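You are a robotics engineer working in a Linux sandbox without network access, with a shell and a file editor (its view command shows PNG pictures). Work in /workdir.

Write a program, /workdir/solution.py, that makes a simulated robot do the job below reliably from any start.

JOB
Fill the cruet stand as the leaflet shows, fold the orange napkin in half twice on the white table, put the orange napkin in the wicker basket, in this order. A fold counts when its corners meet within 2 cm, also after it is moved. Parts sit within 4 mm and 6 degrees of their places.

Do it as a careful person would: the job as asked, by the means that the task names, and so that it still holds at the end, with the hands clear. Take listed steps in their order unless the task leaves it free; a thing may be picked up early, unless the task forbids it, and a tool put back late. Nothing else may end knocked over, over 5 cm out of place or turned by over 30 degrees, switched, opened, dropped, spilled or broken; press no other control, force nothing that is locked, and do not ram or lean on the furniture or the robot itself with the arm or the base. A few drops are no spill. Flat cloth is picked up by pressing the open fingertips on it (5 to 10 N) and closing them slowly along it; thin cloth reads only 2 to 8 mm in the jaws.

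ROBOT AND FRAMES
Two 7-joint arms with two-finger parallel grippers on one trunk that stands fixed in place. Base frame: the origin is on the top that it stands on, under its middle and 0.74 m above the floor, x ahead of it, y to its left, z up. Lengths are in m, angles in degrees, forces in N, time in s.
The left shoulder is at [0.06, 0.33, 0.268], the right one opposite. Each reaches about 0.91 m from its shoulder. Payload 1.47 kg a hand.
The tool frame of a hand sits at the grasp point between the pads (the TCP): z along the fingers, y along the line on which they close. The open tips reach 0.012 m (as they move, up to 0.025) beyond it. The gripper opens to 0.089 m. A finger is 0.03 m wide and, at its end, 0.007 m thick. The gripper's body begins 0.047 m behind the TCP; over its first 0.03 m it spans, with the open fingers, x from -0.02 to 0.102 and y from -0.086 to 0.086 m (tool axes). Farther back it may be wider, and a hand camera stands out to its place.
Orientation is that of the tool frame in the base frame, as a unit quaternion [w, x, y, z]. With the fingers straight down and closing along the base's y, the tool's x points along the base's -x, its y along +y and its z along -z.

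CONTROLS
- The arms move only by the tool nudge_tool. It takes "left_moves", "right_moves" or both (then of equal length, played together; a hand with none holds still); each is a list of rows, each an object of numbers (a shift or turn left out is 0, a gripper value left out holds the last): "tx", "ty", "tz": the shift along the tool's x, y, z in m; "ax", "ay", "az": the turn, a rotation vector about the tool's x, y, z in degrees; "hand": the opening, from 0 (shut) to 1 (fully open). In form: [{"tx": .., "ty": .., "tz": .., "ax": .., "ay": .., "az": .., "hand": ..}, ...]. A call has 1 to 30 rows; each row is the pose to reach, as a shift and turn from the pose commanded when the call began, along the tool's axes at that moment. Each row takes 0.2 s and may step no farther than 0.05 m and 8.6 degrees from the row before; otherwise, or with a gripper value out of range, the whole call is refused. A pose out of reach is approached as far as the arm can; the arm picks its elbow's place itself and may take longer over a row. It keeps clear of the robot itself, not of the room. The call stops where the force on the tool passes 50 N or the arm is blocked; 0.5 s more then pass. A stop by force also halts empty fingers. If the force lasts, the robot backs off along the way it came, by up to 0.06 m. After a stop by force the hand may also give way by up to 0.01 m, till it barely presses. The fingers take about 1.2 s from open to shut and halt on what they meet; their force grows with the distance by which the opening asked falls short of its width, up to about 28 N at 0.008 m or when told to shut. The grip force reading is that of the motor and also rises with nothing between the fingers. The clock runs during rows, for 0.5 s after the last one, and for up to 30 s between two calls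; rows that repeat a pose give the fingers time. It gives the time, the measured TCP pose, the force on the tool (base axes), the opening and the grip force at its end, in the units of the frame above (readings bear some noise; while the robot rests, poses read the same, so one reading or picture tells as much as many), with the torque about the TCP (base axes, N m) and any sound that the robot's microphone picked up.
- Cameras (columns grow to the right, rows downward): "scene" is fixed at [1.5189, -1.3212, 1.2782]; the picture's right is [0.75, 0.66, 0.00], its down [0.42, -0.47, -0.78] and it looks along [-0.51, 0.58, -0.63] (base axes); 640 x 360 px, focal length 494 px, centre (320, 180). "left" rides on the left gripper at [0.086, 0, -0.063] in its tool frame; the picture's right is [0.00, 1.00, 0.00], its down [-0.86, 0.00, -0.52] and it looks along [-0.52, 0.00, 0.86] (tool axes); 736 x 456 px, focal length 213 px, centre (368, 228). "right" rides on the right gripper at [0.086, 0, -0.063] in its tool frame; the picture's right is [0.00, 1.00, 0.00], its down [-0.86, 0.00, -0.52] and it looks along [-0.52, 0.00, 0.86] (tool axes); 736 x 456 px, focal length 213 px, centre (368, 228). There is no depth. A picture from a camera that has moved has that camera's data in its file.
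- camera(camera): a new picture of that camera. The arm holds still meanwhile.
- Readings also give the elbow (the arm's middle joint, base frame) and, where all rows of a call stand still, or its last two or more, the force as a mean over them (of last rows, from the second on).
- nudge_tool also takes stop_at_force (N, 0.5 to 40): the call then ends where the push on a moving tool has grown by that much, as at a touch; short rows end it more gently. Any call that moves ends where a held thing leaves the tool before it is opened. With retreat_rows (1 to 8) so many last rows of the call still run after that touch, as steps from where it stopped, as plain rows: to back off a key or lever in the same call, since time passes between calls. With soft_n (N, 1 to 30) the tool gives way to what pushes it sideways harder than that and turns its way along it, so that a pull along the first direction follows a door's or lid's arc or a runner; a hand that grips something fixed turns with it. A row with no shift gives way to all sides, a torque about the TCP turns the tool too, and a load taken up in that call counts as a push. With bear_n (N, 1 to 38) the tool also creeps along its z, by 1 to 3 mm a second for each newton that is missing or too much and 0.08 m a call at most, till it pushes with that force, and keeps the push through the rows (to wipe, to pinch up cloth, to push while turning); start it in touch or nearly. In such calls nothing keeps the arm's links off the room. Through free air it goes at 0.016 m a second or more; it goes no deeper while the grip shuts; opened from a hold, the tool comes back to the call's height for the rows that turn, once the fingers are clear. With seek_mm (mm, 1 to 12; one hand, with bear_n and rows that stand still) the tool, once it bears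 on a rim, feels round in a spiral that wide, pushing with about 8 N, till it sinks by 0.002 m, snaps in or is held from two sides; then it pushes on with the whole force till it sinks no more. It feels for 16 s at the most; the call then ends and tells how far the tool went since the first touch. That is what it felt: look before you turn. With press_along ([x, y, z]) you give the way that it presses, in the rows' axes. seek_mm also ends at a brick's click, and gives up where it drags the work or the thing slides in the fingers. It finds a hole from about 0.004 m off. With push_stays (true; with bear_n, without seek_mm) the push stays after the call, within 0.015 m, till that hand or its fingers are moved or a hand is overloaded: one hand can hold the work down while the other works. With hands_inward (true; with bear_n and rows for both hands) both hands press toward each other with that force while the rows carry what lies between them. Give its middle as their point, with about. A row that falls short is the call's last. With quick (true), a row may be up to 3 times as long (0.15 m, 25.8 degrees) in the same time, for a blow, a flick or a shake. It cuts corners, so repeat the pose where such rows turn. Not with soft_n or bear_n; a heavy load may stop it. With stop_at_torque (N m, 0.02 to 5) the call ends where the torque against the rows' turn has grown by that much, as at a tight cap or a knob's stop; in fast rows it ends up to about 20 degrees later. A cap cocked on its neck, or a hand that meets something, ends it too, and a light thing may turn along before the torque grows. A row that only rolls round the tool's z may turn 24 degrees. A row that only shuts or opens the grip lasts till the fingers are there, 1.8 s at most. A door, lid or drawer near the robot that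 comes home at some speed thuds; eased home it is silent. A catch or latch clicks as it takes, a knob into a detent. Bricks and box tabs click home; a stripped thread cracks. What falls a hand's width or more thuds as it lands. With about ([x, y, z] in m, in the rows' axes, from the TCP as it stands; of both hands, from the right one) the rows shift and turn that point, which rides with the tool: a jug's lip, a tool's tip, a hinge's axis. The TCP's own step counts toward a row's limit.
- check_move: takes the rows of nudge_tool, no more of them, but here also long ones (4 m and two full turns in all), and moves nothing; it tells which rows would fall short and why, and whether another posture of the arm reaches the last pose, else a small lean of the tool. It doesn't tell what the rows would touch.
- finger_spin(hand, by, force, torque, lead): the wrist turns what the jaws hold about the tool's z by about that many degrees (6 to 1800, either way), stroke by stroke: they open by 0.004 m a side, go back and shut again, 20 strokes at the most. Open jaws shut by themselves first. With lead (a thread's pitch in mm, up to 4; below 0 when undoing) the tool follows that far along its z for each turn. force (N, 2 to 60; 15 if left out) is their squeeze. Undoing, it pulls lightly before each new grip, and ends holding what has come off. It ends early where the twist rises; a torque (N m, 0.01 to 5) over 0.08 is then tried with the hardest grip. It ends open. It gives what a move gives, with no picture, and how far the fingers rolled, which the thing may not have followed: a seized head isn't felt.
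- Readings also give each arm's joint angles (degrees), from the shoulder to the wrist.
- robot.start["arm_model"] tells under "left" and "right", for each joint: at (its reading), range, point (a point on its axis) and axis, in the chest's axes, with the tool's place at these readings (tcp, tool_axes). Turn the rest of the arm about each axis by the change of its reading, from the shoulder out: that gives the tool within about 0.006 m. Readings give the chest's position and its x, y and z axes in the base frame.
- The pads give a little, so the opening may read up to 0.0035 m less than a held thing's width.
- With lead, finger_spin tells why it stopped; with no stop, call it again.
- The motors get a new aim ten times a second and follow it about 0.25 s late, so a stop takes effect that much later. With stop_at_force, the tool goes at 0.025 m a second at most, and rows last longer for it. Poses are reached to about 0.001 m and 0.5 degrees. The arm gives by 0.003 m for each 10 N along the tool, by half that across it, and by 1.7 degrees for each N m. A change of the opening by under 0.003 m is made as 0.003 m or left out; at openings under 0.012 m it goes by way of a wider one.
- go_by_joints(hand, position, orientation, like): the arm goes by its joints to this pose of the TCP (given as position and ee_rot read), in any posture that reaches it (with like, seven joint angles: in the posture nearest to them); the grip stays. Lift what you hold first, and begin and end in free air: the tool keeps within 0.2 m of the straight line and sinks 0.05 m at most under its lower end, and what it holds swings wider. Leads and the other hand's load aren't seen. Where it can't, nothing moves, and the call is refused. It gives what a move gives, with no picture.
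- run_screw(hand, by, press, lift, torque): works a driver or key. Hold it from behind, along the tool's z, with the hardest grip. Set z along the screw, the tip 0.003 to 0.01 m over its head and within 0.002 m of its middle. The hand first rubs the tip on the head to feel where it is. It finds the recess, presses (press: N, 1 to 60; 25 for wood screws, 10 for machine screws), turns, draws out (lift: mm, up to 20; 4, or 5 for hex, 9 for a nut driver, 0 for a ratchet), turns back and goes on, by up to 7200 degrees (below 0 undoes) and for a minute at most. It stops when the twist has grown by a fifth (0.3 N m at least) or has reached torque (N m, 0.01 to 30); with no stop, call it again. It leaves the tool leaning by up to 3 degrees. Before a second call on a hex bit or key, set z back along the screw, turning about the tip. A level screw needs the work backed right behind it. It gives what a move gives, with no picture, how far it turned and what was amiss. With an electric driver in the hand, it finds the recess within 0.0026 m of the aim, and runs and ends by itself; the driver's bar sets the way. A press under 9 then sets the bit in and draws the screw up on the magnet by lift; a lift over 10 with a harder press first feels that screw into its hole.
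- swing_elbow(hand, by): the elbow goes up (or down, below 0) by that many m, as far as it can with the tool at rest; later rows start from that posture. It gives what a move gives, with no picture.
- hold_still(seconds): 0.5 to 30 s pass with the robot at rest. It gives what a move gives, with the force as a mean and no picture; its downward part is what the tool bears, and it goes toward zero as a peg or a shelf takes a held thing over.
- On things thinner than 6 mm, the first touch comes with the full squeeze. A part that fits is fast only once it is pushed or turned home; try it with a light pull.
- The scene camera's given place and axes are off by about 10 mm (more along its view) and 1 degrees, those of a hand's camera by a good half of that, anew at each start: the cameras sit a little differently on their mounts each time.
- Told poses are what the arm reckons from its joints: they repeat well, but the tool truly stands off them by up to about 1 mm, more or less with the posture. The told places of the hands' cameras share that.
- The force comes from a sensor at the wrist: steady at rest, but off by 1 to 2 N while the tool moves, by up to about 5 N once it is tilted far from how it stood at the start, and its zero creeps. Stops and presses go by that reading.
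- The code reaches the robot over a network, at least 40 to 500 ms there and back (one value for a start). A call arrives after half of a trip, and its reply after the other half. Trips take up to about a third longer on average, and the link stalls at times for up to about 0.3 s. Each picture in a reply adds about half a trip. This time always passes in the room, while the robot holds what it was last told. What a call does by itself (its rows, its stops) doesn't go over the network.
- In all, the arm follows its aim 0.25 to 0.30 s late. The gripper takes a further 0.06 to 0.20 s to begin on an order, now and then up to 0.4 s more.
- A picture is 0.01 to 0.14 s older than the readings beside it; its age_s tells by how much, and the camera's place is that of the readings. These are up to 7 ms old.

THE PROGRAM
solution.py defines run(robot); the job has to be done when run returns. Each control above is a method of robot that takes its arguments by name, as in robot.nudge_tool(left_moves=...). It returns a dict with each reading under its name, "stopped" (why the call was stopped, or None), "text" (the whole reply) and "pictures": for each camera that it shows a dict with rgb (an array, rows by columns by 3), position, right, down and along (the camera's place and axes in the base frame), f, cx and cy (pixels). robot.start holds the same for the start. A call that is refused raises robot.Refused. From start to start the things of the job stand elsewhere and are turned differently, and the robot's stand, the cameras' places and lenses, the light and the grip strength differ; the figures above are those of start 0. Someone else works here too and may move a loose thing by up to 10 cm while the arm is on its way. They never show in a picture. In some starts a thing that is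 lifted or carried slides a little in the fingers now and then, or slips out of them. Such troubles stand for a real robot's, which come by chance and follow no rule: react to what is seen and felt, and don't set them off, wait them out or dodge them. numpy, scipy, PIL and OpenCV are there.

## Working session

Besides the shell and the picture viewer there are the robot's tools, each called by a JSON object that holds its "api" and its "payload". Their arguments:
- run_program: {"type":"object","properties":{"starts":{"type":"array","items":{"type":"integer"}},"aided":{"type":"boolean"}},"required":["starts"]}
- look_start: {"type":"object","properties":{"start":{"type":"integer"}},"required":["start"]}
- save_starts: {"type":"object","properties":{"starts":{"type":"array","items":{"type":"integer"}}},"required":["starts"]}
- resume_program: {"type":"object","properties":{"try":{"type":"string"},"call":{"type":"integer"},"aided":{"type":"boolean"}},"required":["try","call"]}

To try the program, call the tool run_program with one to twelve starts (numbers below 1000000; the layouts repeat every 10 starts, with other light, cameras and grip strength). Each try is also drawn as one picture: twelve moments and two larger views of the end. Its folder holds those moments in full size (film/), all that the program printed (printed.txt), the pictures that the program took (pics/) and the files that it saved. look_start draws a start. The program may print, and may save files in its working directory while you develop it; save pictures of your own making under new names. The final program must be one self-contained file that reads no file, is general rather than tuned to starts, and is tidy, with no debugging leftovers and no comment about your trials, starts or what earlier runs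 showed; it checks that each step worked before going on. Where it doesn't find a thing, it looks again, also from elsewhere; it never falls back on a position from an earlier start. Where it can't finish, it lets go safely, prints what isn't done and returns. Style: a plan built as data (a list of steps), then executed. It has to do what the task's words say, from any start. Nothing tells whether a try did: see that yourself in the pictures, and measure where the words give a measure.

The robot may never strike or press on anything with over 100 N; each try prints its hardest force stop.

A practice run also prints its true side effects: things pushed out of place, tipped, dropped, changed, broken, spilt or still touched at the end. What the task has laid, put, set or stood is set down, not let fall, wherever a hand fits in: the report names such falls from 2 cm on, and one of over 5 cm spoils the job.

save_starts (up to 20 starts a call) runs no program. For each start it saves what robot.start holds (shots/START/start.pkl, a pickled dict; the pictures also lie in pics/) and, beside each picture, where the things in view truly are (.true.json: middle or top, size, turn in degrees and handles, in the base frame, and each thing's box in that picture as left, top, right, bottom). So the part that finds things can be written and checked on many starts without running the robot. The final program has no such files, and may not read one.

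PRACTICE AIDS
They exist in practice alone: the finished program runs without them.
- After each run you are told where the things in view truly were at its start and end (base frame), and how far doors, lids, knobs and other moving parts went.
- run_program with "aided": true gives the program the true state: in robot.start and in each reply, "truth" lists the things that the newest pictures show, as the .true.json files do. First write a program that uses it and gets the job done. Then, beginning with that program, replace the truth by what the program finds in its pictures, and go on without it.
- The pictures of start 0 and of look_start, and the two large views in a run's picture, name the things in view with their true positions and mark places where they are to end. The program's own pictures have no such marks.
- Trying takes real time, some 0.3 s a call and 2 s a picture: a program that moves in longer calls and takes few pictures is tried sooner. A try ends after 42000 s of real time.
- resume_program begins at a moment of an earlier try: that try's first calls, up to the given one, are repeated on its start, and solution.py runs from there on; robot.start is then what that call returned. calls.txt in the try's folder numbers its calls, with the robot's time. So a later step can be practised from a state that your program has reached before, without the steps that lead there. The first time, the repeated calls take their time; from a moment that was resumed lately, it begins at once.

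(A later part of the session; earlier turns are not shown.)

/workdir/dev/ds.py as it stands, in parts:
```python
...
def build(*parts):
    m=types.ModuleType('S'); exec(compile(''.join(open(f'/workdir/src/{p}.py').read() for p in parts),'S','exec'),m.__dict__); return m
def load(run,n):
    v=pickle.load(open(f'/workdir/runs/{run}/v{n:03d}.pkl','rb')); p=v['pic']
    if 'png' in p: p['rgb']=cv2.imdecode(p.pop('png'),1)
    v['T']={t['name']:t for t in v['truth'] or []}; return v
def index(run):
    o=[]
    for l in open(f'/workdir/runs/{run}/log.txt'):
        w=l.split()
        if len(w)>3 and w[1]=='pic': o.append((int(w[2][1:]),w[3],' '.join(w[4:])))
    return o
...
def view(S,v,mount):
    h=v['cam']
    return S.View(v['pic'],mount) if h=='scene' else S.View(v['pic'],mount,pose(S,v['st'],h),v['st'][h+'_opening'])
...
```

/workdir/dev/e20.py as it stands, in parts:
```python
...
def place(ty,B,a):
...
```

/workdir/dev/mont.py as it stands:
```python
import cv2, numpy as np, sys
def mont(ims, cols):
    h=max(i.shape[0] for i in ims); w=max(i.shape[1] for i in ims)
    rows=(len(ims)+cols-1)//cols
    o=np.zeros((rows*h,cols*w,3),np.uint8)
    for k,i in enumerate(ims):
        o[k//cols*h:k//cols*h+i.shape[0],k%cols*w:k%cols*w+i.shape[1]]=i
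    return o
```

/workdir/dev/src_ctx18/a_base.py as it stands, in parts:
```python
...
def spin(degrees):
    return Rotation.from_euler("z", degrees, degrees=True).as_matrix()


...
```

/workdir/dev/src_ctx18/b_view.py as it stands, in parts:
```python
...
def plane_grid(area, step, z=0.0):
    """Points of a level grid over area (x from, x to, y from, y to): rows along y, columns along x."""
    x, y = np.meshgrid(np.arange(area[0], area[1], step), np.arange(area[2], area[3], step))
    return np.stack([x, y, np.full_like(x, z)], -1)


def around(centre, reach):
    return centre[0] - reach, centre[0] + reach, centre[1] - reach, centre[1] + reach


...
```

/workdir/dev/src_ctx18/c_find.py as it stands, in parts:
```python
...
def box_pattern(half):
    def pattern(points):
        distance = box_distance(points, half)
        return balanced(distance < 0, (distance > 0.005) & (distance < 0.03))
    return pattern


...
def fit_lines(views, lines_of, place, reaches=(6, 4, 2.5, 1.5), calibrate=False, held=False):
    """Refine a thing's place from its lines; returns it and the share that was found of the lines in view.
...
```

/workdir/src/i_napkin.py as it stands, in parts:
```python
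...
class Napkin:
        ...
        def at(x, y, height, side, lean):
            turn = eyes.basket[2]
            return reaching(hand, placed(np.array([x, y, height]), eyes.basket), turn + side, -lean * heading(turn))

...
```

```bash
cd /workdir; cat src/c_find.py src/h_fingers.py; cat dev/t62.py; cat dev/hooks2.py | head -80
```

```text
# ------------------------------------------------------------------ finding the stand, the basket and the table

def box_distance(points, half):
    """How far points lie outside (above 0) or inside (below 0) an upright rectangle about the origin."""
    beyond = np.abs(points[..., :2]) - half
    return np.linalg.norm(np.maximum(beyond, 0), axis=-1) + np.minimum(beyond.max(-1), 0)


def balanced(inside, outside):
    return (inside / inside.sum() - outside / outside.sum()).astype(np.float32)


def box_pattern(half):
    def pattern(points):
        distance = box_distance(points, half)
        return balanced(distance < 0, (distance > 0.005) & (distance < 0.03))
    return pattern


def ring_pattern(points):
    off = np.min([np.abs(np.hypot(points[..., 0] - x, points[..., 1] - y) - r) for x, y, r in RINGS], 0)
    return balanced(off < 0.003, (off > 0.004) & (off < 0.01))


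def best_place(view, layers, turns, step=0.003):
    """The place where patterns fit best, and how well; layers are (image, height, pattern)."""
    plans = []
    for image, height, _ in layers:
        grid = plane_grid(WORK_AREA, step, height)
        plans.append(view.at(image, grid) * view.sees(grid))
    near = plane_grid(around((0, 0), 55.5 * step), step) + [step / 2, step / 2, 0]
    best = -np.inf, None
    for turn in turns:
        score = sum(cv2.filter2D(plan, -1, pattern(near @ spin(turn)), borderType=cv2.BORDER_CONSTANT)
                    for plan, (_, _, pattern) in zip(plans, layers))
        spot = np.unravel_index(score.argmax(), score.shape)
        if score[spot] > best[0]:
            best = score[spot], np.array([*grid[spot][:2], turn])
    return best[1], best[0]


def box_outline(half, top, eye, corner):
    """Points on the outline of a low box as seen from eye, and points just ahead of them."""
    points, ahead = [], []
    for out in map(heading, (0, 90, 180, 270)):
        along = np.array([-out[1], out[0]])
        width, length = abs(out @ half), abs(along @ half) - corner
        side = out * width + np.outer(np.linspace(-length, length, 20), along)
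        points.append(np.c_[side, np.full(20, 0.0 if eye[:2] @ out > width else top)])
        ahead.append(points[-1] + [*along * 1e-3, 0])
    return np.vstack(points), np.vstack(ahead)


def stand_lines(view, eye):
    turns = np.linspace(0, 2 * np.pi, 28, endpoint=False)
    rings = [np.array([(x + r * np.cos(t), y + r * np.sin(t), RING_TOP) for x, y, r in RINGS for t in turns + lead])
             for lead in (0, 0.01)]
    return [(*rings, view.light, 0.003), (*box_outline(BOARD_HALF, BOARD_TOP, eye, 0.008), -view.light, 0.0)]


def basket_lines(view, eye):
    return [(*box_outline(BASKET_HALF, BASKET_RIM, eye, 0.03), view.warmth - 0.3 * view.light, 0.0)]


def trace(view, points, ahead, image, ridge, reach):
    """Find lines near where the points show: bright ridges that wide, or else steps down to the outside.

    Returns the points whose line was found, its pixels and its normals.
    """
    pixels, normals = image_normals(view, points, ahead)
    offsets = np.arange(-reach, reach + 0.01, 0.25)
    spots = pixels[:, None] + offsets[:, None] * normals[:, None]
    width = max(1.2, ridge * view.focal / np.linalg.norm(points.mean(0) - view.camera()[0])) if ridge else 0.8
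    inner, middle, outer = (view.read(image, spots + k * width * normals[:, None]) for k in (-1, 0, 1))
    strength = middle - 0.75 * np.maximum(inner, outer) - 0.25 * np.minimum(inner, outer) if ridge else inner - outer
    best = strength.argmax(1)
    found = (strength.max(1) > 0.05) & (best > 0) & (best < len(offsets) - 1) & view.sees(points)
    return found, spots[np.arange(len(best)), best], normals


def fit_lines(views, lines_of, place, reaches=(6, 4, 2.5, 1.5), calibrate=False, held=False):
    """Refine a thing's place from its lines; returns it and the share that was found of the lines in view.

    With calibrate, the views' common camera mount is refined too; with held, the place hardly is.
    """
    mount = views[0].mount
    for reach in reaches:
        traced, shares = [], []
        for view in views:
            eye = (view.camera()[0] - [*place[:2], 0]) @ spin(place[2])
            for points, ahead, image, ridge in lines_of(view, eye):
                found, pixels, normals = trace(view, placed(points, place), placed(ahead, place), image, ridge, reach)
                traced.append((view, points[found], pixels[found], normals[found]))
                shares.append(found[view.sees(placed(points, place))])

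        def misses(change):
            errors = [((view.project(placed(points, place + change[:3]), view.mount + change[3:])
                        - pixels) * normals).sum(1) for view, points, pixels, normals in traced]
            steady = change[:3] / [1e-3, 1e-3, 0.5] * ([30, 30, 3] if held else 0.02)
            plausible = (mount + change[3:]) / MOUNT_SPREAD * 0.5 if calibrate else change[3:] * 1e6
            return np.concatenate([*errors, steady, plausible])

        change = least_squares(misses, np.zeros(9), loss=outlier_loss(9), f_scale=0.4,
                               x_scale=[1e-3, 1e-3, 0.5] + [1e-3] * 6, max_nfev=12).x
        place = place + change[:3]
        if calibrate:
            mount += change[3:]
    shares = np.concatenate(shares)
    return place, shares.sum() / max(len(shares), 15)


def outlier_loss(plain):
    """A loss that forgives outliers, except among the last plain errors."""
    def loss(squares):
        root = np.sqrt(1 + squares)
        values = np.array([2 * (root - 1), 1 / root, -0.5 / root ** 3])
        values[:, -plain:] = squares[-plain:], np.ones(plain), np.zeros(plain)
        return values
    return loss


def ring_of(cruet, stand, front=0.0):
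    """Where the cruet's foot belongs in the stand, or that far in front of there."""
    x, y, _ = RINGS[cruet.ring]
    return placed(np.array([x + front, y, BOARD_TOP]), stand)


def spot_stand(view):
    """Roughly where the stand is, or None."""
    brown = (view.light < 0.55) & (view.warmth > 0.06)
    layers = [(brown, BOARD_TOP, box_pattern(BOARD_HALF)), (3 * view.light, RING_TOP, ring_pattern)]
    place, score = best_place(view, layers, range(-180, 180, 5))
    return place if score > 0.6 else None


def fit_stand(view, place, seated):
    """The stand's exact place, if it stands within a few millimetres of place; else None."""
    for cruet in seated:
        view.hide_cruet(cruet.kind, ring_of(cruet, place))
    place, share = fit_lines([view], stand_lines, place, (3, 2, 1.5))
    return place if share > 0.4 else None


def fit_mount(views, known=None):
    """Set the views' common camera mount so that they agree on the stand's place; returns that, or None."""
    places = [spot_stand(view) for view in views]
    if any(place is None for place in places):
        return None
    rings = np.array([(x, y, RING_TOP) for x, y, _ in RINGS])
    pixels = [view.project(placed(rings, place)) for view, place in zip(views, places)]

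    def misses(guess):
        errors = [view.project(placed(rings, guess[:3]), guess[3:]) - seen for view, seen in zip(views, pixels)]
        return np.r_[np.ravel(errors), 4 * guess[3:] / MOUNT_SPREAD]

    guess = least_squares(misses, np.r_[places[0], np.zeros(6)], x_scale=[1e-3, 1e-3, 0.5] + [1e-3] * 6).x
    views[0].mount[:] = guess[3:]
    place, share = fit_lines(views, stand_lines, guess[:3], (6, 4, 2.5, 1.5, 1.5), calibrate=True)
    if known is not None and np.linalg.norm(place[:2] - known[:2]) < 0.006:
        place, share = fit_lines(views, stand_lines, known, (5, 2.5, 1.5), calibrate=True, held=True)
    return place if share > 0.75 else None


def find_basket(view, filled=False):
    """The basket's place, or None; the napkin's orange counts as the basket's only if that may be filled."""
    tan = (view.light > 0.15) & (view.warmth > 0.12) & (filled | (view.yellowness > 0.8 * view.redness))
    place, score = best_place(view, [(tan, BASKET_RIM / 2, box_pattern(BASKET_HALF))], range(-45, 45, 5))
    place, share = fit_lines([view], basket_lines, place)
    return place if score > 0.55 and share > 0.4 else None


# ------------------------------------------------------------------ handling cloth

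# A pinch sets one finger on the cloth (depth in from the hem) and the other on the table (outside it).
# The hand is rolled till the load on the two, from -1 (all on the inner) to 1 (all on the outer), lies
# within balance. The outer finger then sweeps the hem up against the inner one, pressing with bear;
# follow is the share of the fingers' growing reach that the hand makes up for by rising.
# With all layers in the jaws, the opening lies within reads.
Pinch = namedtuple("Pinch", "depth outside thickness bear balance follow reads")
SINGLE_HEM = Pinch(0.045, 0.006, 0.001, 6, (-0.35, 0.35), 1.0, (0.0012, 0.006))
DOUBLE_HEM = Pinch(0.044, 0.008, 0.0014, 6, (-0.4, 0.4), 1.0, (0.0036, 0.008))
CLOSED_CORNER = Pinch(0.04, 0.012, 0.0015, 8, (-0.6, -0.1), 0.7, (0.0015, 0.03))

# The hems come down to height, short of where they are to lie, and are brushed over by stroke.
Lay = namedtuple("Lay", "height short stroke")
FIRST_LAY, SECOND_LAY = Lay(0.0065, 0.036, 0.036), Lay(0.0075, 0.049, 0.025)


class Fingers:
    """Slides, pinches and lays cloth."""

    def __init__(self, arms):
        self.arms = arms
        self.table = dict.fromkeys(HANDS, 0.0)   # the height at which each hand last felt the table

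    def slide(self, hand, places):
        """Press on the cloth and lead it through places, each its middle's x, y and the hand's side."""
        def over(place, height):
            return reaching(hand, np.r_[place[:2], height], place[2], pitch_only=True)

        arms = self.arms
        arms.glide({hand: reaching(hand, np.r_[places[0][:2], 0.16], places[0][2])}, 0.07)
        arms.move(hand, over(places[0], 0.06), over(places[0], 0.025))
        arms.move(hand, over(places[0], 0.0), step=0.008)
        arms.settle(hand, bear_n=5)
        for here, there in zip(places, places[1:]):
            height = lowest(arms.pose(hand))
            count = max(1, int(abs(there[2] - here[2]) / 4))
            arms.move(hand, *[over(here + (there - here) * k / count, height) for k in range(1, count + 1)],
                      step=0.02, bear_n=5)
        arms.rise(hand, 0.12)

    def poise(self, pinch, hems, inward, side):
        """Bring the hands over their places at the hems; returns their poses as a function of height."""
        opening = pinch.depth + pinch.outside
        middles = {hand: hem + inward * (pinch.depth - opening / 2) for hand, hem in hems.items()}
        roll = -inward * np.degrees(np.arctan(pinch.thickness / (opening + FINGER_END)))

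        def at(height):
            return {hand: reaching(hand, np.r_[middle, height], side, roll, True) for hand, middle in middles.items()}

        if max(np.linalg.norm(self.arms.pose(hand).p[:2] - middles[hand]) for hand in hems) > 0.04 or \
                max(abs(wrap(side_and_lean(self.arms.pose(hand).R)[0] - side)) for hand in hems) > 20:
            self.arms.glide({hand: reaching(hand, np.r_[middle, TRAVEL_HEIGHT], side)
                             for hand, middle in middles.items()}, opening)
        self.arms.follow([at(0.06)], step=0.03, opening=opening)
        return at

    def pinch(self, pinch, at, inward):
        """Take up the hems; returns whether each hand holds as much cloth as it should."""
        arms, opening, hands = self.arms, pinch.depth + pinch.outside, list(at(0.03))
        arms.follow([at(0.032)], step=0.03)
        if any(abs(arms.opening(hand) - opening) > 0.002 for hand in hands):
            arms.grip(hands, opening)
        arms.follow([at(0.008 + pinch.thickness + finger_reach(opening) - TIP)], step=0.008)
        self._level(pinch, hands, inward)
        for hand in hands:
            self.table[hand] = lowest(arms.pose(hand)) + TIP - finger_reach(opening) - 0.0006
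        arms.call("nudge_tool", **{hand + "_moves": self._sweep(pinch, hand, inward) for hand in hands},
                  bear_n=pinch.bear)
        ease = [{"tz": -rise, "hand": 0.0} for rise in (0.002, 0.004, 0.005, 0.005, 0.006, 0.006)]
        arms.call("nudge_tool", **{hand + "_moves": ease for hand in hands})
        return all(pinch.reads[0] <= arms.opening(hand) <= pinch.reads[1] for hand in hands)

    def _level(self, pinch, hands, inward):
        arms, opening = self.arms, pinch.depth + pinch.outside
        unloaded = {hand: arms.wrench(hand) for hand in hands}
        rolls = dict.fromkeys(hands, 0.0)
        for attempt in range(10):
            moves = {hand + "_moves": [{"ax": rolls[hand]}] * (4 if attempt else 6) for hand in hands}
            arms.call("nudge_tool", **moves, bear_n=pinch.bear, push_stays=True)
            for hand in hands:
                R = arms.pose(hand).R
                force, torque = arms.wrench(hand) - unloaded[hand]
                torque -= np.cross(R[:, 2] * finger_reach(opening), force)
                sense = np.sign(R[:2, 1] @ inward)
                balance = sense * (torque @ R[:, 0]) / max(force[2], 2) / (opening / 2 + 0.003)
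                good = balance <= pinch.balance[1] and (balance >= pinch.balance[0] or attempt >= 5)
                error = np.clip(balance - np.mean(pinch.balance), -1, 1)
                rolls[hand] = 0.0 if good else float(sense * error * 0.035 / (opening + FINGER_END))
            if not any(rolls.values()):
                return

    def _sweep(self, pinch, hand, inward):
        """Rows that shut the hand while its inner fingertip stays put and the outer one stays on the table."""
        R, start = self.arms.pose(hand).R, self.arms.opening(hand)
        sense = np.sign(R[:2, 1] @ inward)
        drop = max(0.0, np.tan(np.radians(-inward @ side_and_lean(R)[1]))) * (
            pinch.depth + pinch.outside + FINGER_END)

        def fingertip(opening):
            return np.array([0, sense * opening / 2, pinch.follow * finger_reach(opening)])

        def slope(opening):
            return np.degrees(np.arctan(drop / (opening + FINGER_END)))

        rows = []
        for opening in np.linspace(start, 0, int(start / 0.005) + 1)[1:]:
            roll = -sense * (slope(max(opening, 0.02)) - slope(start))
            x, y, z = fingertip(start) - Rotation.from_euler("x", roll, degrees=True).apply(fingertip(opening))
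            rows.append({"tx": x, "ty": y, "tz": z, "ax": roll,
                         "hand": max(opening, 0.014) / FULL_OPENING if opening else 0.0})
        return rows + rows[-1:] * 3

    def spread(self, hands, forward, opening, **options):
        """Open the hands so that the rear finger stays put and the other one pushes the hem forward."""
        moves = {}
        for hand in hands:
            R, rows = self.arms.pose(hand).R, []
            for width in np.linspace(0.004, opening, round(opening / 0.006) + 1)[1:]:
                x, y, z = R.T @ np.r_[forward * width / 2, 0 if options else abs(R[2, 1]) * width / 2]
                rows.append({"tx": x, "ty": y, "tz": z + TIP - finger_reach(width),
                             "hand": max(width, 0.014) / FULL_OPENING})
            moves[hand + "_moves"] = rows + rows[-1:] * 2
        self.arms.call("nudge_tool", **moves, **options)

    def stroke(self, hands, way):
        """Brush the standing hems over along way, then lift off."""
        poses = {hand: self.arms.pose(hand) for hand in hands}
        self.arms.release([{hand: shifted(pose, np.r_[way * share, z]) for hand, pose in poses.items()}
                           for share, z in ((0, 0.005), (0.55, 0.005), (1, 0), (1, 0.03))], step=0.008)

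    def smooth_out(self, hems, inward, side):
        """Let go of hems that were badly caught; then one finger pins the cloth and the other wipes it flat."""
        arms = self.arms

        def at(height):
            return {hand: reaching(hand, np.r_[hem + inward * 0.06, height], side, 1.5 * inward, True)
                    for hand, hem in hems.items()}

        self.spread(hems, -inward, 0.03)
        arms.release([{hand: shifted(arms.pose(hand), UP * 0.03) for hand in hems}, at(0.04)], step=0.01)
        arms.grip(hems, 0.004)
        arms.release([at(0.004)], step=0.01)
        arms.call("nudge_tool", **{hand + "_moves": [{}] * 5 for hand in hems}, bear_n=4)
        self.spread(hems, -inward, 0.08, bear_n=4)
        arms.release([{hand: shifted(arms.pose(hand), UP * 0.03) for hand in hems}], step=0.01)

    def lay_over(self, lay, ends, forward, side):
        """Lift the pinched hems and lay them over, so that they come to lie at ends."""
        arms = self.arms
        starts = {hand: tip_of(arms.pose(hand))[:2] for hand in ends}

        def at(places, ahead, z):
            return {hand: reaching(hand, np.r_[place + forward * ahead, z + self.table[hand]], side)
                    for hand, place in places.items()}

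        arms.follow([at(starts, 0, 0.04)], step=0.008)
        arms.follow([at(starts, 0.015, 0.08), at(starts, 0.06, 0.14)], step=0.02)
        arms.follow([at(ends, -back, back - 0.033) for back in (0.16, 0.12, 0.085)], step=0.02)
        last = {hand: shifted(pose, np.r_[-forward * (lay.short + 0.02), 0])
                for hand, pose in at(ends, 0.02, lay.height).items()}
        arms.follow([at(ends, -0.06, 0.03), last], step=0.01)
        self.spread(ends, forward, 0.03)
        self.stroke(ends, forward * lay.stroke)
        arms.release([at(ends, -0.08, 0.17)], step=0.03)
from ds import *
import os
S=build('a_base','b_view','c_find')
for d in sorted(glob.glob('/workdir/runs/089_start*'))+sorted(glob.glob('/workdir/runs/087_start*')):
    run=os.path.basename(d); sc=[n for n,c,t in index(run) if c=='scene' and '_draw_in' in t]; o=[]
    if not sc or (len(sys.argv)>1 and run[-2:] not in sys.argv[1:]): continue
    for n in sc[:6]:
        v=load(run,n); V=view(S,v,np.zeros(6)); b=np.array(v['T']['wicker basket']['centre'][:2])
        tan=(V.light>.15)&(V.warmth>.12)
        p,s=S.best_place(V,[(tan,S.BASKET_RIM/2,S.box_pattern(S.BASKET_HALF))],range(-45,45,5)); p,sh=S.fit_lines([V],S.basket_lines,p)
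        o.append('%.2f/%.2f(%d,%d)'%(s,sh,*(1000*(p[:2]-b))))
    print(run[-2:],*o,flush=True)


# ---- development hooks (never part of the final program)
import pickle, sys, time, json, traceback
LOG=open('log.txt','w',buffering=1)
def log(*a): print(*a,file=LOG)
TRUTH={}; NPIC=[0]; NCALL=[0]; IX=[]; OUT=[]
_SKIP={'_logged','call','follow','move','look','release','<module>','run','wrapped','look_from','<genexpr>','<listcomp>','_run','grip'}
def TAG():
    f=sys._getframe(1); n=[]
    while f and f.f_code.co_name!='run':
        if f.f_code.co_name not in _SKIP: n.append(f.f_code.co_name+(':'+f.f_locals['cruet'].name.split()[0] if f.f_code.co_name=='put_in_stand' else ''))
        f=f.f_back
    return '/'.join(n[::-1])
_call=Arms.call
def _logged(self,control,**a):
    r=_call(self,control,**a); NCALL[0]+=1
    for t in r.get('truth') or []: TRUTH[t['name']]=t
    if control=='camera':
        p=dict(r['pictures'][a['camera']]); n=f"v{NPIC[0]:03d}"; NPIC[0]+=1
        p['png']=cv2.imencode('.png',p.pop('rgb'))[1]
        pickle.dump({'pic':p,'cam':a['camera'],'tag':TAG(),'truth':r.get('truth'),'mount':EYES[0].mounts[a['camera']].copy() if EYES else None,'st':{k:v for k,v in self.state.items() if k.startswith(('left_','right_','time'))}},open(n+'.pkl','wb'))
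        log(NCALL[0],'pic',n,a['camera'],TAG())
    else:
        hs=[h for h in HANDS if h+'_moves' in a or a.get('hand')==h]
        log(NCALL[0],f"{self.state['time_s']:.1f}",TAG(),control[:5] if control[0]!='n' else '',{k:v for k,v in a.items() if 'moves' not in k} or '',*[f"{h[0].upper()}{len(a.get(h+'_moves',[]))} {self.state[h+'_position']} F{self.state[h+'_wrist_force']} M{self.state[h+'_torque']} o{self.state[h+'_opening']} g{self.state[h+'_finger_force']} J{self.state[h+'_joint angles']}" for h in hs],r['stopped'] or '',{k:v for k,v in r.items() if 'sound' in k} or '')
    return r
Arms.call=_logged
EYES=[]
def after(cls,name):
    def deco(fn):
        old=getattr(cls,name)
        def wrapped(self,*a,**k):
            try: r=old(self,*a,**k)
            except Trouble as e: log('## TROUBLE',name,e); fn(self,e,*a,**k); raise
            fn(self,r,*a,**k); return r
        setattr(cls,name,wrapped)
    return deco
_f=lambda v: '(%d,%d,%d)'%tuple(np.round(1000*v)) if len(v)>2 and abs(v[2])>0.006 else '(%d,%d)'%tuple(np.round(1000*np.asarray(v[:2])))
def say(*a): log('##',*a); OUT.append(' '.join(map(str,a)))
def tr(name): return next((t for n,t in TRUTH.items() if name in n),None)
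@after(Eyes,'__init__')
def _(s,r,*a): EYES.append(s)
@after(Eyes,'calibrate')
def _(s,r):
    t=tr('cruet stand'); log('## mounts',{k:(v*1000).round(1).tolist() for k,v in s.mounts.items()},s.stand,t and _f(s.stand[:2]-t['centre'][:2]))
@after(Cruets,'_pick')
def _(s,r,c):
    t=tr(c.name)
    if r is None or isinstance(r,Trouble): say(c.name[:5],'pick:',r)
    elif t: log('## pick',c.name,_f(r.foot[:2]-t['centre'][:2]),round(r.foot[2],3),'lean',side_and_lean(r.grasp.R)[1].round())
@after(Cruets,'_seat')
def _(s,r,c,hold):
    n=NCALL[0]-SEAT[0]
    if n>3: say(c.name[:5],'rim x%d'%((n-3)//5),'' if r is True else r)
SEAT=[0]
@after(Cruets,'_bring_to_stand')
def _(s,r,c,*a):
    SEAT[0]=NCALL[0]; t=tr('cruet stand')
    if r is not True and r is not np.True_: say(c.name[:5],'carry:',r)
    elif t: log('## stand',_f(s.eyes.stand[:2]-t['centre'][:2]),round(s.eyes.stand[2]-t['yaw']+90,1),'held',_f(np.array(tr(c.name)['centre'][:2])-ring_of(c,s.eyes.stand,0.06)[:2]),tr(c.name)['tilt'])
@after(Cruets,'_set_down')
def _(s,r,c,*a): say(c.name[:5],'setdown')
@after(Eyes,'find_stand_again')
def _(s,r,*a): say('again',r or '',s.stand.round(4))
@after(Cruets,'_leave')
def _(s,r,c):
    if r is not True: say(c.name[:5],'leave:',r)
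def own():
    t=tr('orange napkin')
    if not t: return None
    C=np.array(t['own_corners'])
    if not IX: IX.extend(int(np.argmax((C-C.mean(0))[:,:2]@np.array(d))) for d in [(-1,-1),(-1,1),(1,-1),(1,1)])
    return C[IX]
@after(Napkin,'see')
def _(s,r,*a):
    n=own()
    if n is not None and not isinstance(r,Trouble): log('## see',r.middle.round(3),round(r.turn,1),r.size.round(3),[_f(r.corner(x,y)-n[np.argmin(np.linalg.norm(n[:,:2]-r.corner(x,y),axis=1)),:2]) for x in (-1,1) for y in (-1,1)],'edge',s.eyes.table_edge,'own',n.tolist())
@after(Napkin,'_bench')
def _(s,r): log('## bench',r)
```

```bash
cd /workdir; cat src/b_view.py src/f_eyes.py; cat dev/e50.py dev/e51.py dev/w.sh dev/build.sh
```

```text
# ------------------------------------------------------------------ pictures

def finger_reach(opening):
    """How far the fingertips reach beyond the TCP at this opening."""
    return TIP - 0.055 * (1 - np.sqrt(1 - (max(0.0, opening - 0.018) / 0.11) ** 2))


def white_among(colours):
    """The table's colour, from the palest samples; where those are overexposed, its hue is taken from dimmer ones."""
    colours = colours[np.argsort(colours.min(1))]
    white, dimmer = np.median(colours[-len(colours) // 3:], 0), colours[colours.max(1) < 248]
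    if white.max() < 252 or len(dimmer) < 100:
        return white
    hue = np.median(dimmer[-100:], 0)
    return hue * white.min() / hue.min()


class View:
    """A picture with its camera, balanced so that the white table reads 1 in each colour."""

    def __init__(self, picture, mount, hand=None, opening=0.0):
        self.told = np.array(picture["position"]), np.stack([picture[k] for k in ("right", "down", "along")], 1)
        self.mount = mount
        self.focal, self.middle = picture["f"], np.array([picture["cx"], picture["cy"]]) - 0.5
        rgb = picture["rgb"].astype(np.float32)
        self.clear = np.ones(rgb.shape[:2], np.float32)
        if hand is not None:
            self._hide_gripper(hand, opening)
        samples = self.read(rgb, self.project(plane_grid(WORK_AREA, 0.01)))[self.sees(plane_grid(WORK_AREA, 0.01))]
        white = white_among(samples if len(samples) > 200 else rgb[::8, ::8].reshape(-1, 3))
        self.tone = cv2.GaussianBlur(rgb / white, (0, 0), 0.6)
        self.light, self.redness, self.yellowness = tints(self.tone)
        self.warmth = self.redness + self.yellowness
        self._slopes = {}

    def _hide_gripper(self, hand, opening):
        gap, end = opening / 2, finger_reach(opening)
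        levels = [(end + 0.002, gap - 0.001, gap + 0.009, 0.014), (end - 0.035, gap - 0.001, gap + 0.02, 0.018),
                  (-0.04, gap / 2, 0.045 + 0.38 * opening, 0.021), (-0.075, 0.0, 0.06 + 0.38 * opening, 0.021)]
        for side, pair in itertools.product((-1, 1), zip(levels, levels[1:])):
            corners = [(x, side * y, z) for z, *span, half in pair for y in span for x in (-half, half)]
            self._hide(hand.p + np.array(corners) @ hand.R.T)
        self.clear[int(self.middle[1] + 0.63 * self.focal):] = 0

    def hide_cruet(self, kind, foot):
        levels = [(max(0.0, RING_TOP - foot[2]), kind.radius), *kind.outline[1:], (kind.height, kind.outline[-1][1])]
        for pair in zip(levels, levels[1:]):
            self._hide(foot + [(*(radius + 0.003) * heading(a), z) for z, radius in pair for a in range(0, 360, 30)])

    def hide_stand(self, place):
        corners = itertools.product((-1, 1), (-1, 1), (0, 1))
        self._hide(placed(np.array(list(corners)) * [*BOARD_HALF, RING_TOP], place))

    def _hide(self, corners):
        self.clear[self.covered_by(corners)] = 0

    def covered_by(self, corners):
        """Which pixels the convex body with these corners covers."""
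        hull = cv2.convexHull(np.round(np.clip(self.project(corners), -9999, 9999)).astype(np.int32))
        return cv2.fillConvexPoly(np.zeros(self.clear.shape, np.uint8), hull, 1) > 0

    def camera(self, mount=None):
        """The camera's true place and axes; mount is its shift and turn from the told ones."""
        mount = self.mount if mount is None else mount
        position, axes = self.told
        return position + axes @ mount[:3], axes @ Rotation.from_rotvec(mount[3:]).as_matrix()

    def project(self, points, mount=None):
        position, axes = self.camera(mount)
        local = (points - position) @ axes
        return local[..., :2] / np.maximum(local[..., 2:], 1e-3) * self.focal + self.middle

    @staticmethod
    def read(image, pixels):
        flat = pixels.reshape(-1, 2).astype(np.float32)
        padded = np.vstack([flat, np.zeros((-len(flat) % 1024, 2), np.float32)]).reshape(-1, 1024, 2)
        values = cv2.remap(image, np.clip(padded, -9, 9999), None, cv2.INTER_LINEAR)
        return values.reshape(-1, *image.shape[2:])[:len(flat)].reshape(*pixels.shape[:-1], *image.shape[2:])

    def sees(self, points):
        return self.read(self.clear, self.project(points)) > 0.99

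    def at(self, image, points):
        return self.read(image.astype(np.float32), self.project(points))

    def contrast(self, pixels, normals, blur):
        """How strong an edge runs through the pixels across the normals, from 0 to 1."""
        if blur not in self._slopes:
            smooth = cv2.GaussianBlur(np.log(self.tone + 0.08), (0, 0), blur)
            self._slopes[blur] = [np.gradient(smooth, axis=axis) * (blur + 0.6) for axis in (1, 0)]
        across, down = (self.read(slope, pixels) for slope in self._slopes[blur])
        step = np.linalg.norm(across * normals[..., :1] + down * normals[..., 1:], axis=-1)
        drift = np.linalg.norm(across * normals[..., 1:] - down * normals[..., :1], axis=-1)
        return np.maximum(step - 0.7 * drift, 0) / (step + 0.2)


def plane_grid(area, step, z=0.0):
    """Points of a level grid over area (x from, x to, y from, y to): rows along y, columns along x."""
    x, y = np.meshgrid(np.arange(area[0], area[1], step), np.arange(area[2], area[3], step))
    return np.stack([x, y, np.full_like(x, z)], -1)


def around(centre, reach):
    return centre[0] - reach, centre[0] + reach, centre[1] - reach, centre[1] + reach


def placed(points, place):
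    """Points of a thing's own frame in the base frame; place is its x, y and turn."""
    return points @ spin(place[2]).T + [place[0], place[1], 0.0]


def tints(colour):
    """Lightness, and how much redder than green and greener than blue a colour is."""
    total = colour.sum(-1) + 0.03
    return total / 3, (colour[..., 0] - colour[..., 1]) / total, (colour[..., 1] - colour[..., 2]) / total


def image_normals(view, points, ahead):
    pixels = view.project(points)
    along = unit(view.project(ahead) - pixels)
    return pixels, np.stack([-along[..., 1], along[..., 0]], -1)


# ------------------------------------------------------------------ looking

LOOKOUTS = {"left": ((0.55, 0.25), (0.55, 0.5), (0.6, 0.1), (0.42, 0.3)),
            "right": ((0.62, -0.4), (0.6, -0.2), (0.62, -0.55))}
# From where the stand is looked at to calibrate a camera: offsets from its middle, and the camera's side.
# The turns show how the camera is shifted and tipped; the views from far apart show how it is rolled.
STATIONS = {"left": (((0, 0.03), 90), ((0.03, -0.04), 0), ((0, 0), -90), ((0.03, 0.17), 0)),
            "right": (((0, 0), 90), ((0.03, 0.06), 0), ((0, -0.03), -90), ((0.03, -0.16), 0))}


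class Eyes:
    """The cameras, and what they have shown of the things that stay on the table."""

    def __init__(self, arms):
        self.arms = arms
        self.mounts = {camera: np.zeros(6) for camera in ("scene", *HANDS)}
        self.stand = self.basket = self.table_edge = None

    def look(self, camera):
        picture = self.arms.call("camera", camera=camera)["pictures"][camera]
        if camera == "scene":
            return View(picture, self.mounts[camera])
        return View(picture, self.mounts[camera], self.arms.pose(camera), self.arms.opening(camera))

    def look_from(self, hand, tip, side, lean=20):
        """Look with the fingertips at tip and the camera toward side; the lean turns the view straight down."""
        self.arms.rise(hand, min(tip[2], TRAVEL_HEIGHT))
        self.arms.glide({hand: reaching(hand, tip, side, -lean * heading(side))}, FULL_OPENING)
        return self.look(hand)

    def look_down(self, hand, spot, height):
        side = float(np.clip(bearing(np.asarray(spot) - SHOULDER[hand][:2]), -30, 30))
        return self.look_from(hand, [*(spot - 0.04 * heading(side)), height], side)

    def search(self, hand, finder, name):
        """Look from one place after another until finder finds its thing."""
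        views = itertools.chain(map(self.look, (hand, "scene")),
                                (self.look_down(hand, np.array(spot), 0.31) for spot in LOOKOUTS[hand]))
        for view in views:
            found = finder(view)
            if found is not None:
                return found
        raise Trouble(f"the {name} is nowhere to be seen")

    def calibrate(self):
        """Find the stand, and from views of its rings the true mounts of the hands' cameras."""
        arms = self.arms
        arms.follow([{hand: Pose(np.r_[arms.pose(hand).p[:2], 0.36], arms.pose(hand).R) for hand in HANDS}])
        right = arms.pose("right")
        arms.move("right", Pose(np.r_[0.5, right.p[1:]], right.R))
        self.stand = self.search("left", spot_stand, "cruet stand")
        self.park("left")
        self._calibrate("right", known=False)
        self._calibrate("left", known=True)

    def _calibrate(self, hand, known):
        for attempt in range(3):
            self.mounts[hand][:] = 0
            views = [self.look_from(hand, [*(self.stand[:2] + offset), 0.21 + 0.015 * attempt], side)
                     for offset, side in STATIONS[hand]]
            place = fit_mount(views, self.stand if known else None)
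            if place is not None:
                self.stand = place
                return self.park(hand)
            self.stand, known = self.search(hand, spot_stand, "cruet stand"), False
        raise Trouble(f"the {hand} camera does not show the stand's rings clearly")

    def park(self, hand):
        y = max(self.stand[1] + 0.42, 0.3) if hand == "left" else min(self.stand[1] - 0.25, -0.3)
        self.arms.rise(hand, TRAVEL_HEIGHT)
        self.arms.glide({hand: reaching(hand, [0.5, y, 0.28], 0)})

    def stand_stays(self, view, seated):
        """Whether the stand shows where it stood; a slight shift is taken note of."""
        place = fit_stand(view, self.stand, seated)
        shift = np.inf if place is None else np.linalg.norm(place[:2] - self.stand[:2])
        if 0.0025 < shift < 0.005:
            self.stand = place
        return shift < 0.005

    def find_stand_again(self, hand, seated):
        """Find the stand by its rings or, once the bottles hide those, by the outer two bottles."""
        def finder(view):
            if len(seated) < 3:
                return spot_stand(view)
            (first, sure), (last, surer) = (find_cruet([view], cruet, self.stand, 0.2, BOARD_TOP)
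                                            for cruet in (LEAFLET[0], LEAFLET[2]))
            turn = wrap(bearing(last - first) - 90)
            middle = (first + last)[:2] / 2 - RINGS[1][0] * heading(turn)
            return np.r_[middle, turn] if min(sure, surer) > SURE else None

        for height in (0.2, 0.22, 0.19, 0.25):
            before = self.stand
            view = self.look_from(hand, [before[0] + 0.04, before[1], height], 0, 10)
            rough = finder(view)
            self.stand = self.search(hand, finder, "cruet stand") if rough is None else rough
            place = fit_stand(view, self.stand, seated)
            if place is not None and np.linalg.norm(place[:2] - before[:2]) < 0.02:
                self.stand = place
                return
        raise Trouble("the stand does not show clearly")


def detour(start, goal, clearance, enough):
    """A place to go by, so that the way from start to goal keeps clear of things; places may hold a turn."""
    share = np.linspace(0, 1, 11)[:, None]
    enough = min(enough, clearance(start), clearance(goal))

    def cost(via):
        room = min(map(clearance, np.vstack([start + (via - start) * share, via + (goal - via) * share])))
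        length = np.linalg.norm((via - start)[:2]) + np.linalg.norm((goal - via)[:2])
        return length - 20 * min(room, enough) + 1e-4 * np.linalg.norm(via - (start + goal) / 2)

    choices = [middle + np.arange(-0.15, 0.16, 0.03) for middle in (start + goal)[:2] / 2]
    choices += [np.linspace(first, last, 3) for first, last in zip(start[2:], goal[2:])]
    return min(map(np.array, itertools.product(*choices)), key=cost)

def variant(depth,lean,old=False,high=0.056):
    global CLOSED_CORNER,WAY_IN
    CLOSED_CORNER=CLOSED_CORNER._replace(depth=depth); k=depth-0.04
    W=[(x,y,h+high-0.056,s,l*lean/25) for x,y,h,s,l in WAY0[:-1]]+[WAY0[-1]]
    if old: W=[(0.008,0.17,high,-5,lean*.8),(0.015,0.14,high,-5,lean),(0.022,0.105,high,-17,lean),(0.03,0.07,high,-29,lean),(0.009,0.029,high,-37,lean),(-0.012,-0.012,high,-45,lean),(-0.047,-0.047,0.05,-45,lean/2),(-0.063,-0.063,0.018,-45,0)]
    for i in (-1,-2):
        x,y,h,s,l=W[i]; d=heading(W[-1][3]+90)*k; W[i]=(x+d[0],y+d[1],h,s,l)
    WAY_IN=tuple(W); say('VAR',depth,lean,old,high,'|')
WAY0=WAY_IN

import os,re
Cruets.survey=lambda s:None; Cruets.put_in_stand=lambda s,c:None
_m=re.search(r'start(\d+)',os.getcwd()); START=int(_m.group(1)) if _m else 0
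_run2=run
def run(robot):
    k=START if _m else int(robot.start['left_position'][0]*1e4)
    exec(VAR[k//10%len(VAR)],globals()); _run2(robot)
#!/bin/sh
# w.sh bench 'variant args' : carry bench
cd /workdir; echo "VAR=$(cat dev/$1),steps=['put_in_basket'],facing=45,pre='variant($2)')" > dev/var.py; dev/build.sh dev/hooks2.py dev/keys.py dev/var.py dev/e50.py dev/e37.py
#!/bin/sh
# build.sh [extra dev files] ; with no argument the clean program
cd /workdir; cat src/[a-j]_*.py "$@" > solution.py; python -m py_compile solution.py
```

```bash
cd /workdir; sed -n 1,75p src/a_base.py; cat dev/ds.py; cat dev/t61.py; grep -n "_draw_in" runs/089_start71/log.txt | cut -c1-130
```

```text
"""Fill the cruet stand as the leaflet shows, fold the napkin in half twice and put it in the basket.

The plan is at the end of the file. Lengths are in m and angles in degrees, in the base frame.
"""
import itertools
from collections import namedtuple

import cv2
import numpy as np
from scipy import ndimage
from scipy.optimize import differential_evolution, least_squares
from scipy.spatial import KDTree
from scipy.spatial.transform import Rotation

# ------------------------------------------------------------------ the robot

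HANDS = ("left", "right")
SHOULDER = {"left": np.array([0.06, 0.33, 0.268]), "right": np.array([0.06, -0.33, 0.268])}
FULL_OPENING, FINGER_WIDTH, FINGER_END = 0.089, 0.03, 0.007
TIP = 0.025                  # how far nearly shut fingertips reach beyond the TCP
WRIST_BACK, WRIST_SIDE = 0.247, 0.076
UPPER_ARM, FOREARM = 0.2977, 0.3511
LEAST_RISE = 15.0            # the upper arms rise this much, to pass over things
OVER_LEAFLET = 26.5          # and the right one, seen from the side, this much
JUST_OVER_LEAFLET = 23.5
UP = np.array([0.0, 0.0, 1.0])
MOUNT_SPREAD = np.array([0.005] * 3 + [0.008] * 3)   # how far a hand camera may sit off its told place

Pose = namedtuple("Pose", "p R")


class Trouble(Exception):
    """A step did not work out."""


class Slipped(Trouble):
    """A held thing left the fingers."""


def heading(degrees):
    return np.array([np.cos(np.radians(degrees)), np.sin(np.radians(degrees))])


def bearing(v):
    return float(np.degrees(np.arctan2(v[1], v[0])))


def wrap(degrees):
    return (degrees + 180.0) % 360.0 - 180.0


def unit(v):
    return v / (np.linalg.norm(v, axis=-1, keepdims=True) + 1e-12)


def spin(degrees):
    return Rotation.from_euler("z", degrees, degrees=True).as_matrix()


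def tip_over(lean):
    """The turn that tips the vertical toward the level vector lean (its length in degrees)."""
    return Rotation.from_rotvec([-lean[1], lean[0], 0.0], degrees=True).as_matrix()


def attitude(camera_side, lean=(0.0, 0.0)):
    """Fingers down, the camera toward the bearing camera_side, the wrist leaning by lean."""
    return tip_over(lean) @ spin(camera_side) @ np.diag([1.0, -1.0, -1.0])


def lean_of(axis):
    """The lean of an upward axis, as tip_over takes it."""
    return unit(axis[:2]) * np.degrees(np.arccos(np.clip(axis[2], -1, 1)))


def side_and_lean(R):
import sys,glob,pickle,types; sys.path.insert(0,'/workdir/dev')
import numpy as np, cv2
from mont import mont
def build(*parts):
    m=types.ModuleType('S'); exec(compile(''.join(open(f'/workdir/src/{p}.py').read() for p in parts),'S','exec'),m.__dict__); return m
def load(run,n):
    v=pickle.load(open(f'/workdir/runs/{run}/v{n:03d}.pkl','rb')); p=v['pic']
    if 'png' in p: p['rgb']=cv2.imdecode(p.pop('png'),1)
    v['T']={t['name']:t for t in v['truth'] or []}; return v
def index(run):
    o=[]
    for l in open(f'/workdir/runs/{run}/log.txt'):
        w=l.split()
        if len(w)>3 and w[1]=='pic': o.append((int(w[2][1:]),w[3],' '.join(w[4:])))
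    return o
def pose(S,st,h):
    w,x,y,z=st[h+'_ee_rot']; return S.Pose(np.array(st[h+'_position']),S.Rotation.from_quat([x,y,z,w]).as_matrix())
def view(S,v,mount):
    h=v['cam']
    return S.View(v['pic'],mount) if h=='scene' else S.View(v['pic'],mount,pose(S,v['st'],h),v['st'][h+'_opening'])
def start(s): return pickle.load(open(f'/workdir/shots/{s}/start.pkl','rb'))
def start_views(S,s,mounts=None):
    st=start(s); return {c:view(S,{'pic':st['pictures'][c],'cam':c,'st':st},(mounts or {}).get(c,np.zeros(6))) for c in ('left','scene','right')}
def truth(s):
    import json; d={}
    for c in ['scene','left','right']:
        for t in json.load(open(f'/workdir/shots/{s}/pics/000_{c}.true.json'))['things']: d[t['name']]=t
    return d
def show(V,z=1,flip=True):
    i=np.clip(V.tone*200,0,255).astype(np.uint8)[...,::-1].copy(); return cv2.resize(i,None,fx=z,fy=z,interpolation=cv2.INTER_CUBIC)
from ds import *
run=sys.argv[1]; ix=index(run)
sc=[n for n,c,t in ix if c=='scene' and '_draw_in' in t]; L=[]
S=build('a_base','b_view'); b=np.array(load(run,sc[0])['T']['wicker basket']['centre'])
for n in sc[:8]:
    v=load(run,n); V=view(S,v,np.zeros(6)); c=V.project(b+[0,.03,0]).astype(int)
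    L.append(cv2.resize(v['pic']['rgb'][c[1]-50:c[1]+40,c[0]-70:c[0]+70,::-1],None,fx=2.5,fy=2.5,interpolation=cv2.INTER_CUBIC))
    print(v['T']['wicker basket']['centre'][:2],end=' ')
while len(L)<8: L.append(L[0]*0)
cv2.imwrite('/tmp/a.png',np.vstack([np.hstack(L[:4]),np.hstack(L[4:8])]))
146:131 pic v029 scene put_in_basket/_draw_in
147:132 245.0 put_in_basket/_draw_in   L6 [0.6857, 0.3126, 0.0748] F[0.2, 0.1, 0.2] M[-0.01, 0.05, 0.02] o0.0075 g22.4 J[5.0, 39.7
148:133 246.8 put_in_basket/_draw_in   L5 [0.6883, 0.253, 0.0837] F[0.9, 0.0, 0.2] M[-0.01, 0.14, -0.02] o0.0031 g9.8 J[11.8, 35.0
149:134 pic v030 scene put_in_basket/_draw_in
150:135 248.3 put_in_basket/_draw_in   L3 [0.6899, 0.2202, 0.0841] F[1.1, 0.6, 0.4] M[-0.09, 0.19, -0.03] o0.0031 g9.7 J[15.4, 35.
151:136 pic v031 scene put_in_basket/_draw_in
152:137 249.9 put_in_basket/_draw_in   L3 [0.6915, 0.1853, 0.0853] F[1.2, 0.5, -0.2] M[-0.07, 0.2, -0.04] o0.0031 g9.9 J[18.9, 36.
153:138 pic v032 scene put_in_basket/_draw_in
154:139 251.5 put_in_basket/_draw_in   L3 [0.6928, 0.1523, 0.084] F[1.0, 0.5, 0.3] M[-0.03, 0.18, -0.04] o0.0031 g10.0 J[21.4, 38.
155:140 pic v033 scene put_in_basket/_draw_in
156:141 253.3 put_in_basket/_draw_in   L4 [0.6911, 0.114, 0.0829] F[1.1, 0.9, 0.1] M[-0.06, 0.19, -0.05] o0.0031 g10.1 J[24.6, 40.
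157:142 pic v034 scene put_in_basket/_draw_in
158:143 255.1 put_in_basket/_draw_in   L4 [0.6813, 0.0685, 0.0833] F[1.4, 0.7, 0.5] M[-0.03, 0.19, -0.02] o0.0031 g9.6 J[28.0, 42.
159:144 pic v035 scene put_in_basket/_draw_in
160:145 256.9 put_in_basket/_draw_in   L4 [0.662, 0.0373, 0.0781] F[1.4, 2.0, 2.4] M[0.04, 0.15, 0.01] o0.0037 g11.4 J[30.2, 41.9,
161:146 pic v036 scene put_in_basket/_draw_in
162:147 258.6 put_in_basket/_draw_in   L4 [0.6622, 0.0281, 0.0654] F[0.1, 9.1, 27.5] M[0.28, -0.08, 0.03] o0.0027 g28.1 J[26.0, 49
```

```bash
cd /workdir/dev; grep -n "BASKET\|WORK_AREA" ../src/a_base.py; python t61.py 089_start71
```

```text
297:BASKET_HALF, BASKET_RIM = np.array([0.12, 0.12]), 0.038
299:WORK_AREA = (0.2, 0.86, -0.72, 0.78)
[0.693, 0.088] [0.693, 0.088] [0.693, 0.088] [0.695, 0.064] [0.699, 0.032] [0.702, -0.006] [0.699, -0.05] [0.693, -0.077] 
```

View /tmp/a.png

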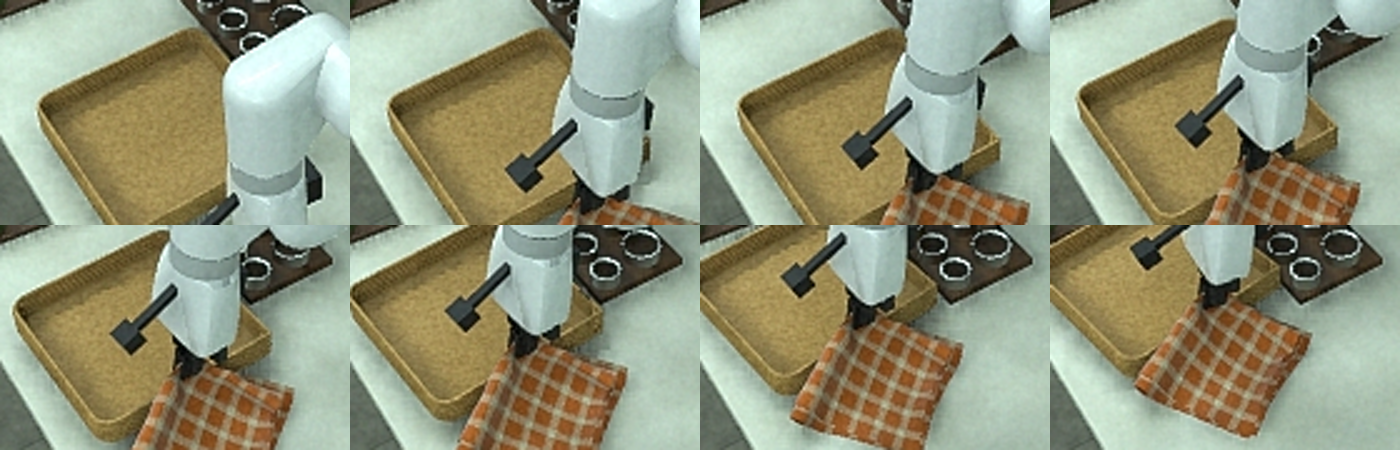

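```bash
cd /workdir/dev; cat > t63.py <<'E'
from ds import *
import os
S=build('a_base','b_view','c_find')
def track(V,place,mode):
    S.WORK_AREA_=S.WORK_AREA
    tan=(V.light>.15)&(V.warmth>.12)&(V.yellowness>0.8*V.redness)
    step=.003
    grid=S.plane_grid(S.around(place,.24),step,S.BASKET_RIM/2); plan=V.at(tan,grid)
    near=S.plane_grid(S.around((0,0),55.5*step),step)+[step/2,step/2,0]
    best=-9,None
    for turn in place[2]+np.arange(-10,11,5):
        sc=cv2.filter2D(plan,-1,S.box_pattern(S.BASKET_HALF)(near@S.spin(turn)),borderType=cv2.BORDER_CONSTANT)
        sc[np.abs(grid[...,:2]-place[:2]).max(-1)>.06]=-9
        sp=np.unravel_index(sc.argmax(),sc.shape)
        if sc[sp]>best[0]: best=sc[sp],np.array([*grid[sp][:2],turn])
    p,sh=S.fit_lines([V],S.basket_lines,best[1])
    return p,best[0],sh,best[1]
for d in sorted(glob.glob('/workdir/runs/089_start*'))+sorted(glob.glob('/workdir/runs/087_start*')):
    run=os.path.basename(d); sc=[n for n,c,t in index(run) if c=='scene' and '_draw_in' in t]; o=[]
    if not sc: continue
    p=None
    for n in sc[:8]:
        v=load(run,n); V=view(S,v,np.zeros(6)); t=v['T']['wicker basket']; b=np.array(t['centre'][:2])
        if p is None: p=np.r_[b,(t['yaw']+45)%90-45]
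        p,s,sh,r=track(V,p,0); e=p[:2]-b; er=r[:2]-b
        if not o: e0=e; er0=er; o.append('%.2f/%.2f(%d,%d)'%(s,sh,*(1000*e)))
        else: o.append('%.1f/%.1f:%d,%d'%(s,sh,1000*np.linalg.norm(e-e0),1000*np.linalg.norm(er-er0)))
    print(run[-2:],*o,flush=True)
E
python t63.py
```

```text
60 0.90/0.97(0,9) 0.9/0.9:0,1 0.9/0.9:1,1 0.9/0.8:2,2 0.9/0.8:1,8 0.8/0.6:2,12 0.5/0.4:59,44 0.4/0.8:3,5
61 0.91/0.96(-16,-27) 0.9/1.0:0,2 0.9/0.8:1,2 0.9/0.9:2,2 0.9/0.8:2,5 0.7/0.8:2,10 0.5/0.8:1,5 0.4/0.8:0,5
62 0.67/0.97(10,1) 0.7/1.0:1,2 0.7/0.9:1,41 0.7/0.9:0,41 0.8/0.8:0,40 0.7/0.8:0,40 0.5/0.4:81,82 0.3/0.9:0,49
63 0.69/1.00(-27,1) 0.7/1.0:1,38 0.7/1.0:0,39 0.7/0.9:0,39 0.8/0.9:0,38 0.8/0.8:0,40 0.6/0.6:47,71 0.4/0.9:0,39
64 0.81/0.97(-2,-11) 0.8/0.9:0,4 0.8/0.9:2,10 0.8/0.9:2,3 0.9/0.9:2,11 0.8/0.8:2,18 0.5/0.5:50,50 0.3/0.8:1,10
68 0.85/1.00(-4,-2) 0.8/1.0:0,3 0.8/1.0:0,1 0.9/0.9:0,6 0.9/0.9:0,14 0.7/0.8:0,20 0.5/0.8:0,10 0.4/0.8:1,9
70 0.87/0.50(24,-22) 0.8/0.6:0,3 0.8/0.6:0,5 0.8/0.6:0,1 0.9/0.6:0,10 0.8/0.6:0,13 0.6/0.5:0,10 0.5/0.5:0,6
71 0.77/0.59(13,27) 0.7/0.5:0,1 0.6/0.7:0,1 0.6/0.6:1,0 0.6/0.6:1,1 0.6/0.7:2,3 0.6/0.6:5,3 0.6/0.6:7,4
72 0.83/1.00(7,3) 0.8/1.0:0,2 0.8/0.9:0,1 0.8/0.9:0,9 0.9/0.9:0,11 0.8/0.8:0,17 0.5/0.8:0,12 0.4/0.8:0,9
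73 0.86/0.85(5,-31) 0.9/0.8:0,1 0.8/0.9:0,1 0.9/0.8:0,6 0.9/0.8:0,9 0.8/0.9:0,12 0.6/0.7:0,9 0.5/0.6:1,8
74 0.67/1.00(-4,20) 0.7/1.0:0,1 0.7/0.9:1,2 0.7/0.9:1,2 0.8/0.8:0,2 0.8/0.9:0,7 0.5/0.9:0,10 0.4/0.8:0,2
78 0.76/1.00(-4,0) 0.7/1.0:0,3 0.7/1.0:1,9 0.8/0.9:0,10 0.8/0.9:0,12 0.8/0.8:0,18 0.5/0.4:80,64 0.4/0.8:0,26
51 0.74/0.99(3,22) 0.7/1.0:0,2 0.7/0.9:1,31 0.7/0.8:0,32 0.8/0.9:0,31 0.8/0.8:0,33 0.6/0.4:86,76 0.4/0.4:116,126
52 0.76/0.95(-2,30) 0.8/0.9:0,1 0.7/0.9:2,11 0.8/0.8:0,6 0.9/0.8:1,13 0.8/0.8:1,22 0.5/0.9:0,13 0.4/0.8:0,8
53 0.85/1.00(-7,1) 0.8/1.0:0,2 0.8/0.9:1,2 0.8/0.8:0,3 0.9/0.8:0,9 0.8/0.8:0,10 0.6/0.8:0,9 0.5/0.8:0,7
54 0.75/1.00(-6,19) 0.8/1.0:1,1 0.8/0.9:1,41 0.7/0.9:1,42 0.8/0.9:1,42 0.9/0.9:0,45 0.6/0.9:0,44 0.5/0.8:0,44
56 0.70/0.99(1,13) 0.7/1.0:0,1 0.7/0.9:1,16 0.7/0.9:1,11 0.9/0.8:1,18 0.7/0.8:1,23 0.5/0.8:1,23 0.3/0.8:0,11
57 0.89/0.95(-25,-9) 0.9/0.9:0,1 0.9/0.8:2,1 0.9/0.8:2,4 0.9/0.8:2,7 0.8/0.8:2,12 0.6/0.7:2,7 0.5/0.8:1,1
59 0.71/1.00(-11,0) 0.7/1.0:0,0 0.7/0.9:0,11 0.7/0.8:0,10 0.8/0.8:0,19 0.8/0.9:0,23 0.5/0.9:0,17 0.4/0.9:0,11
```

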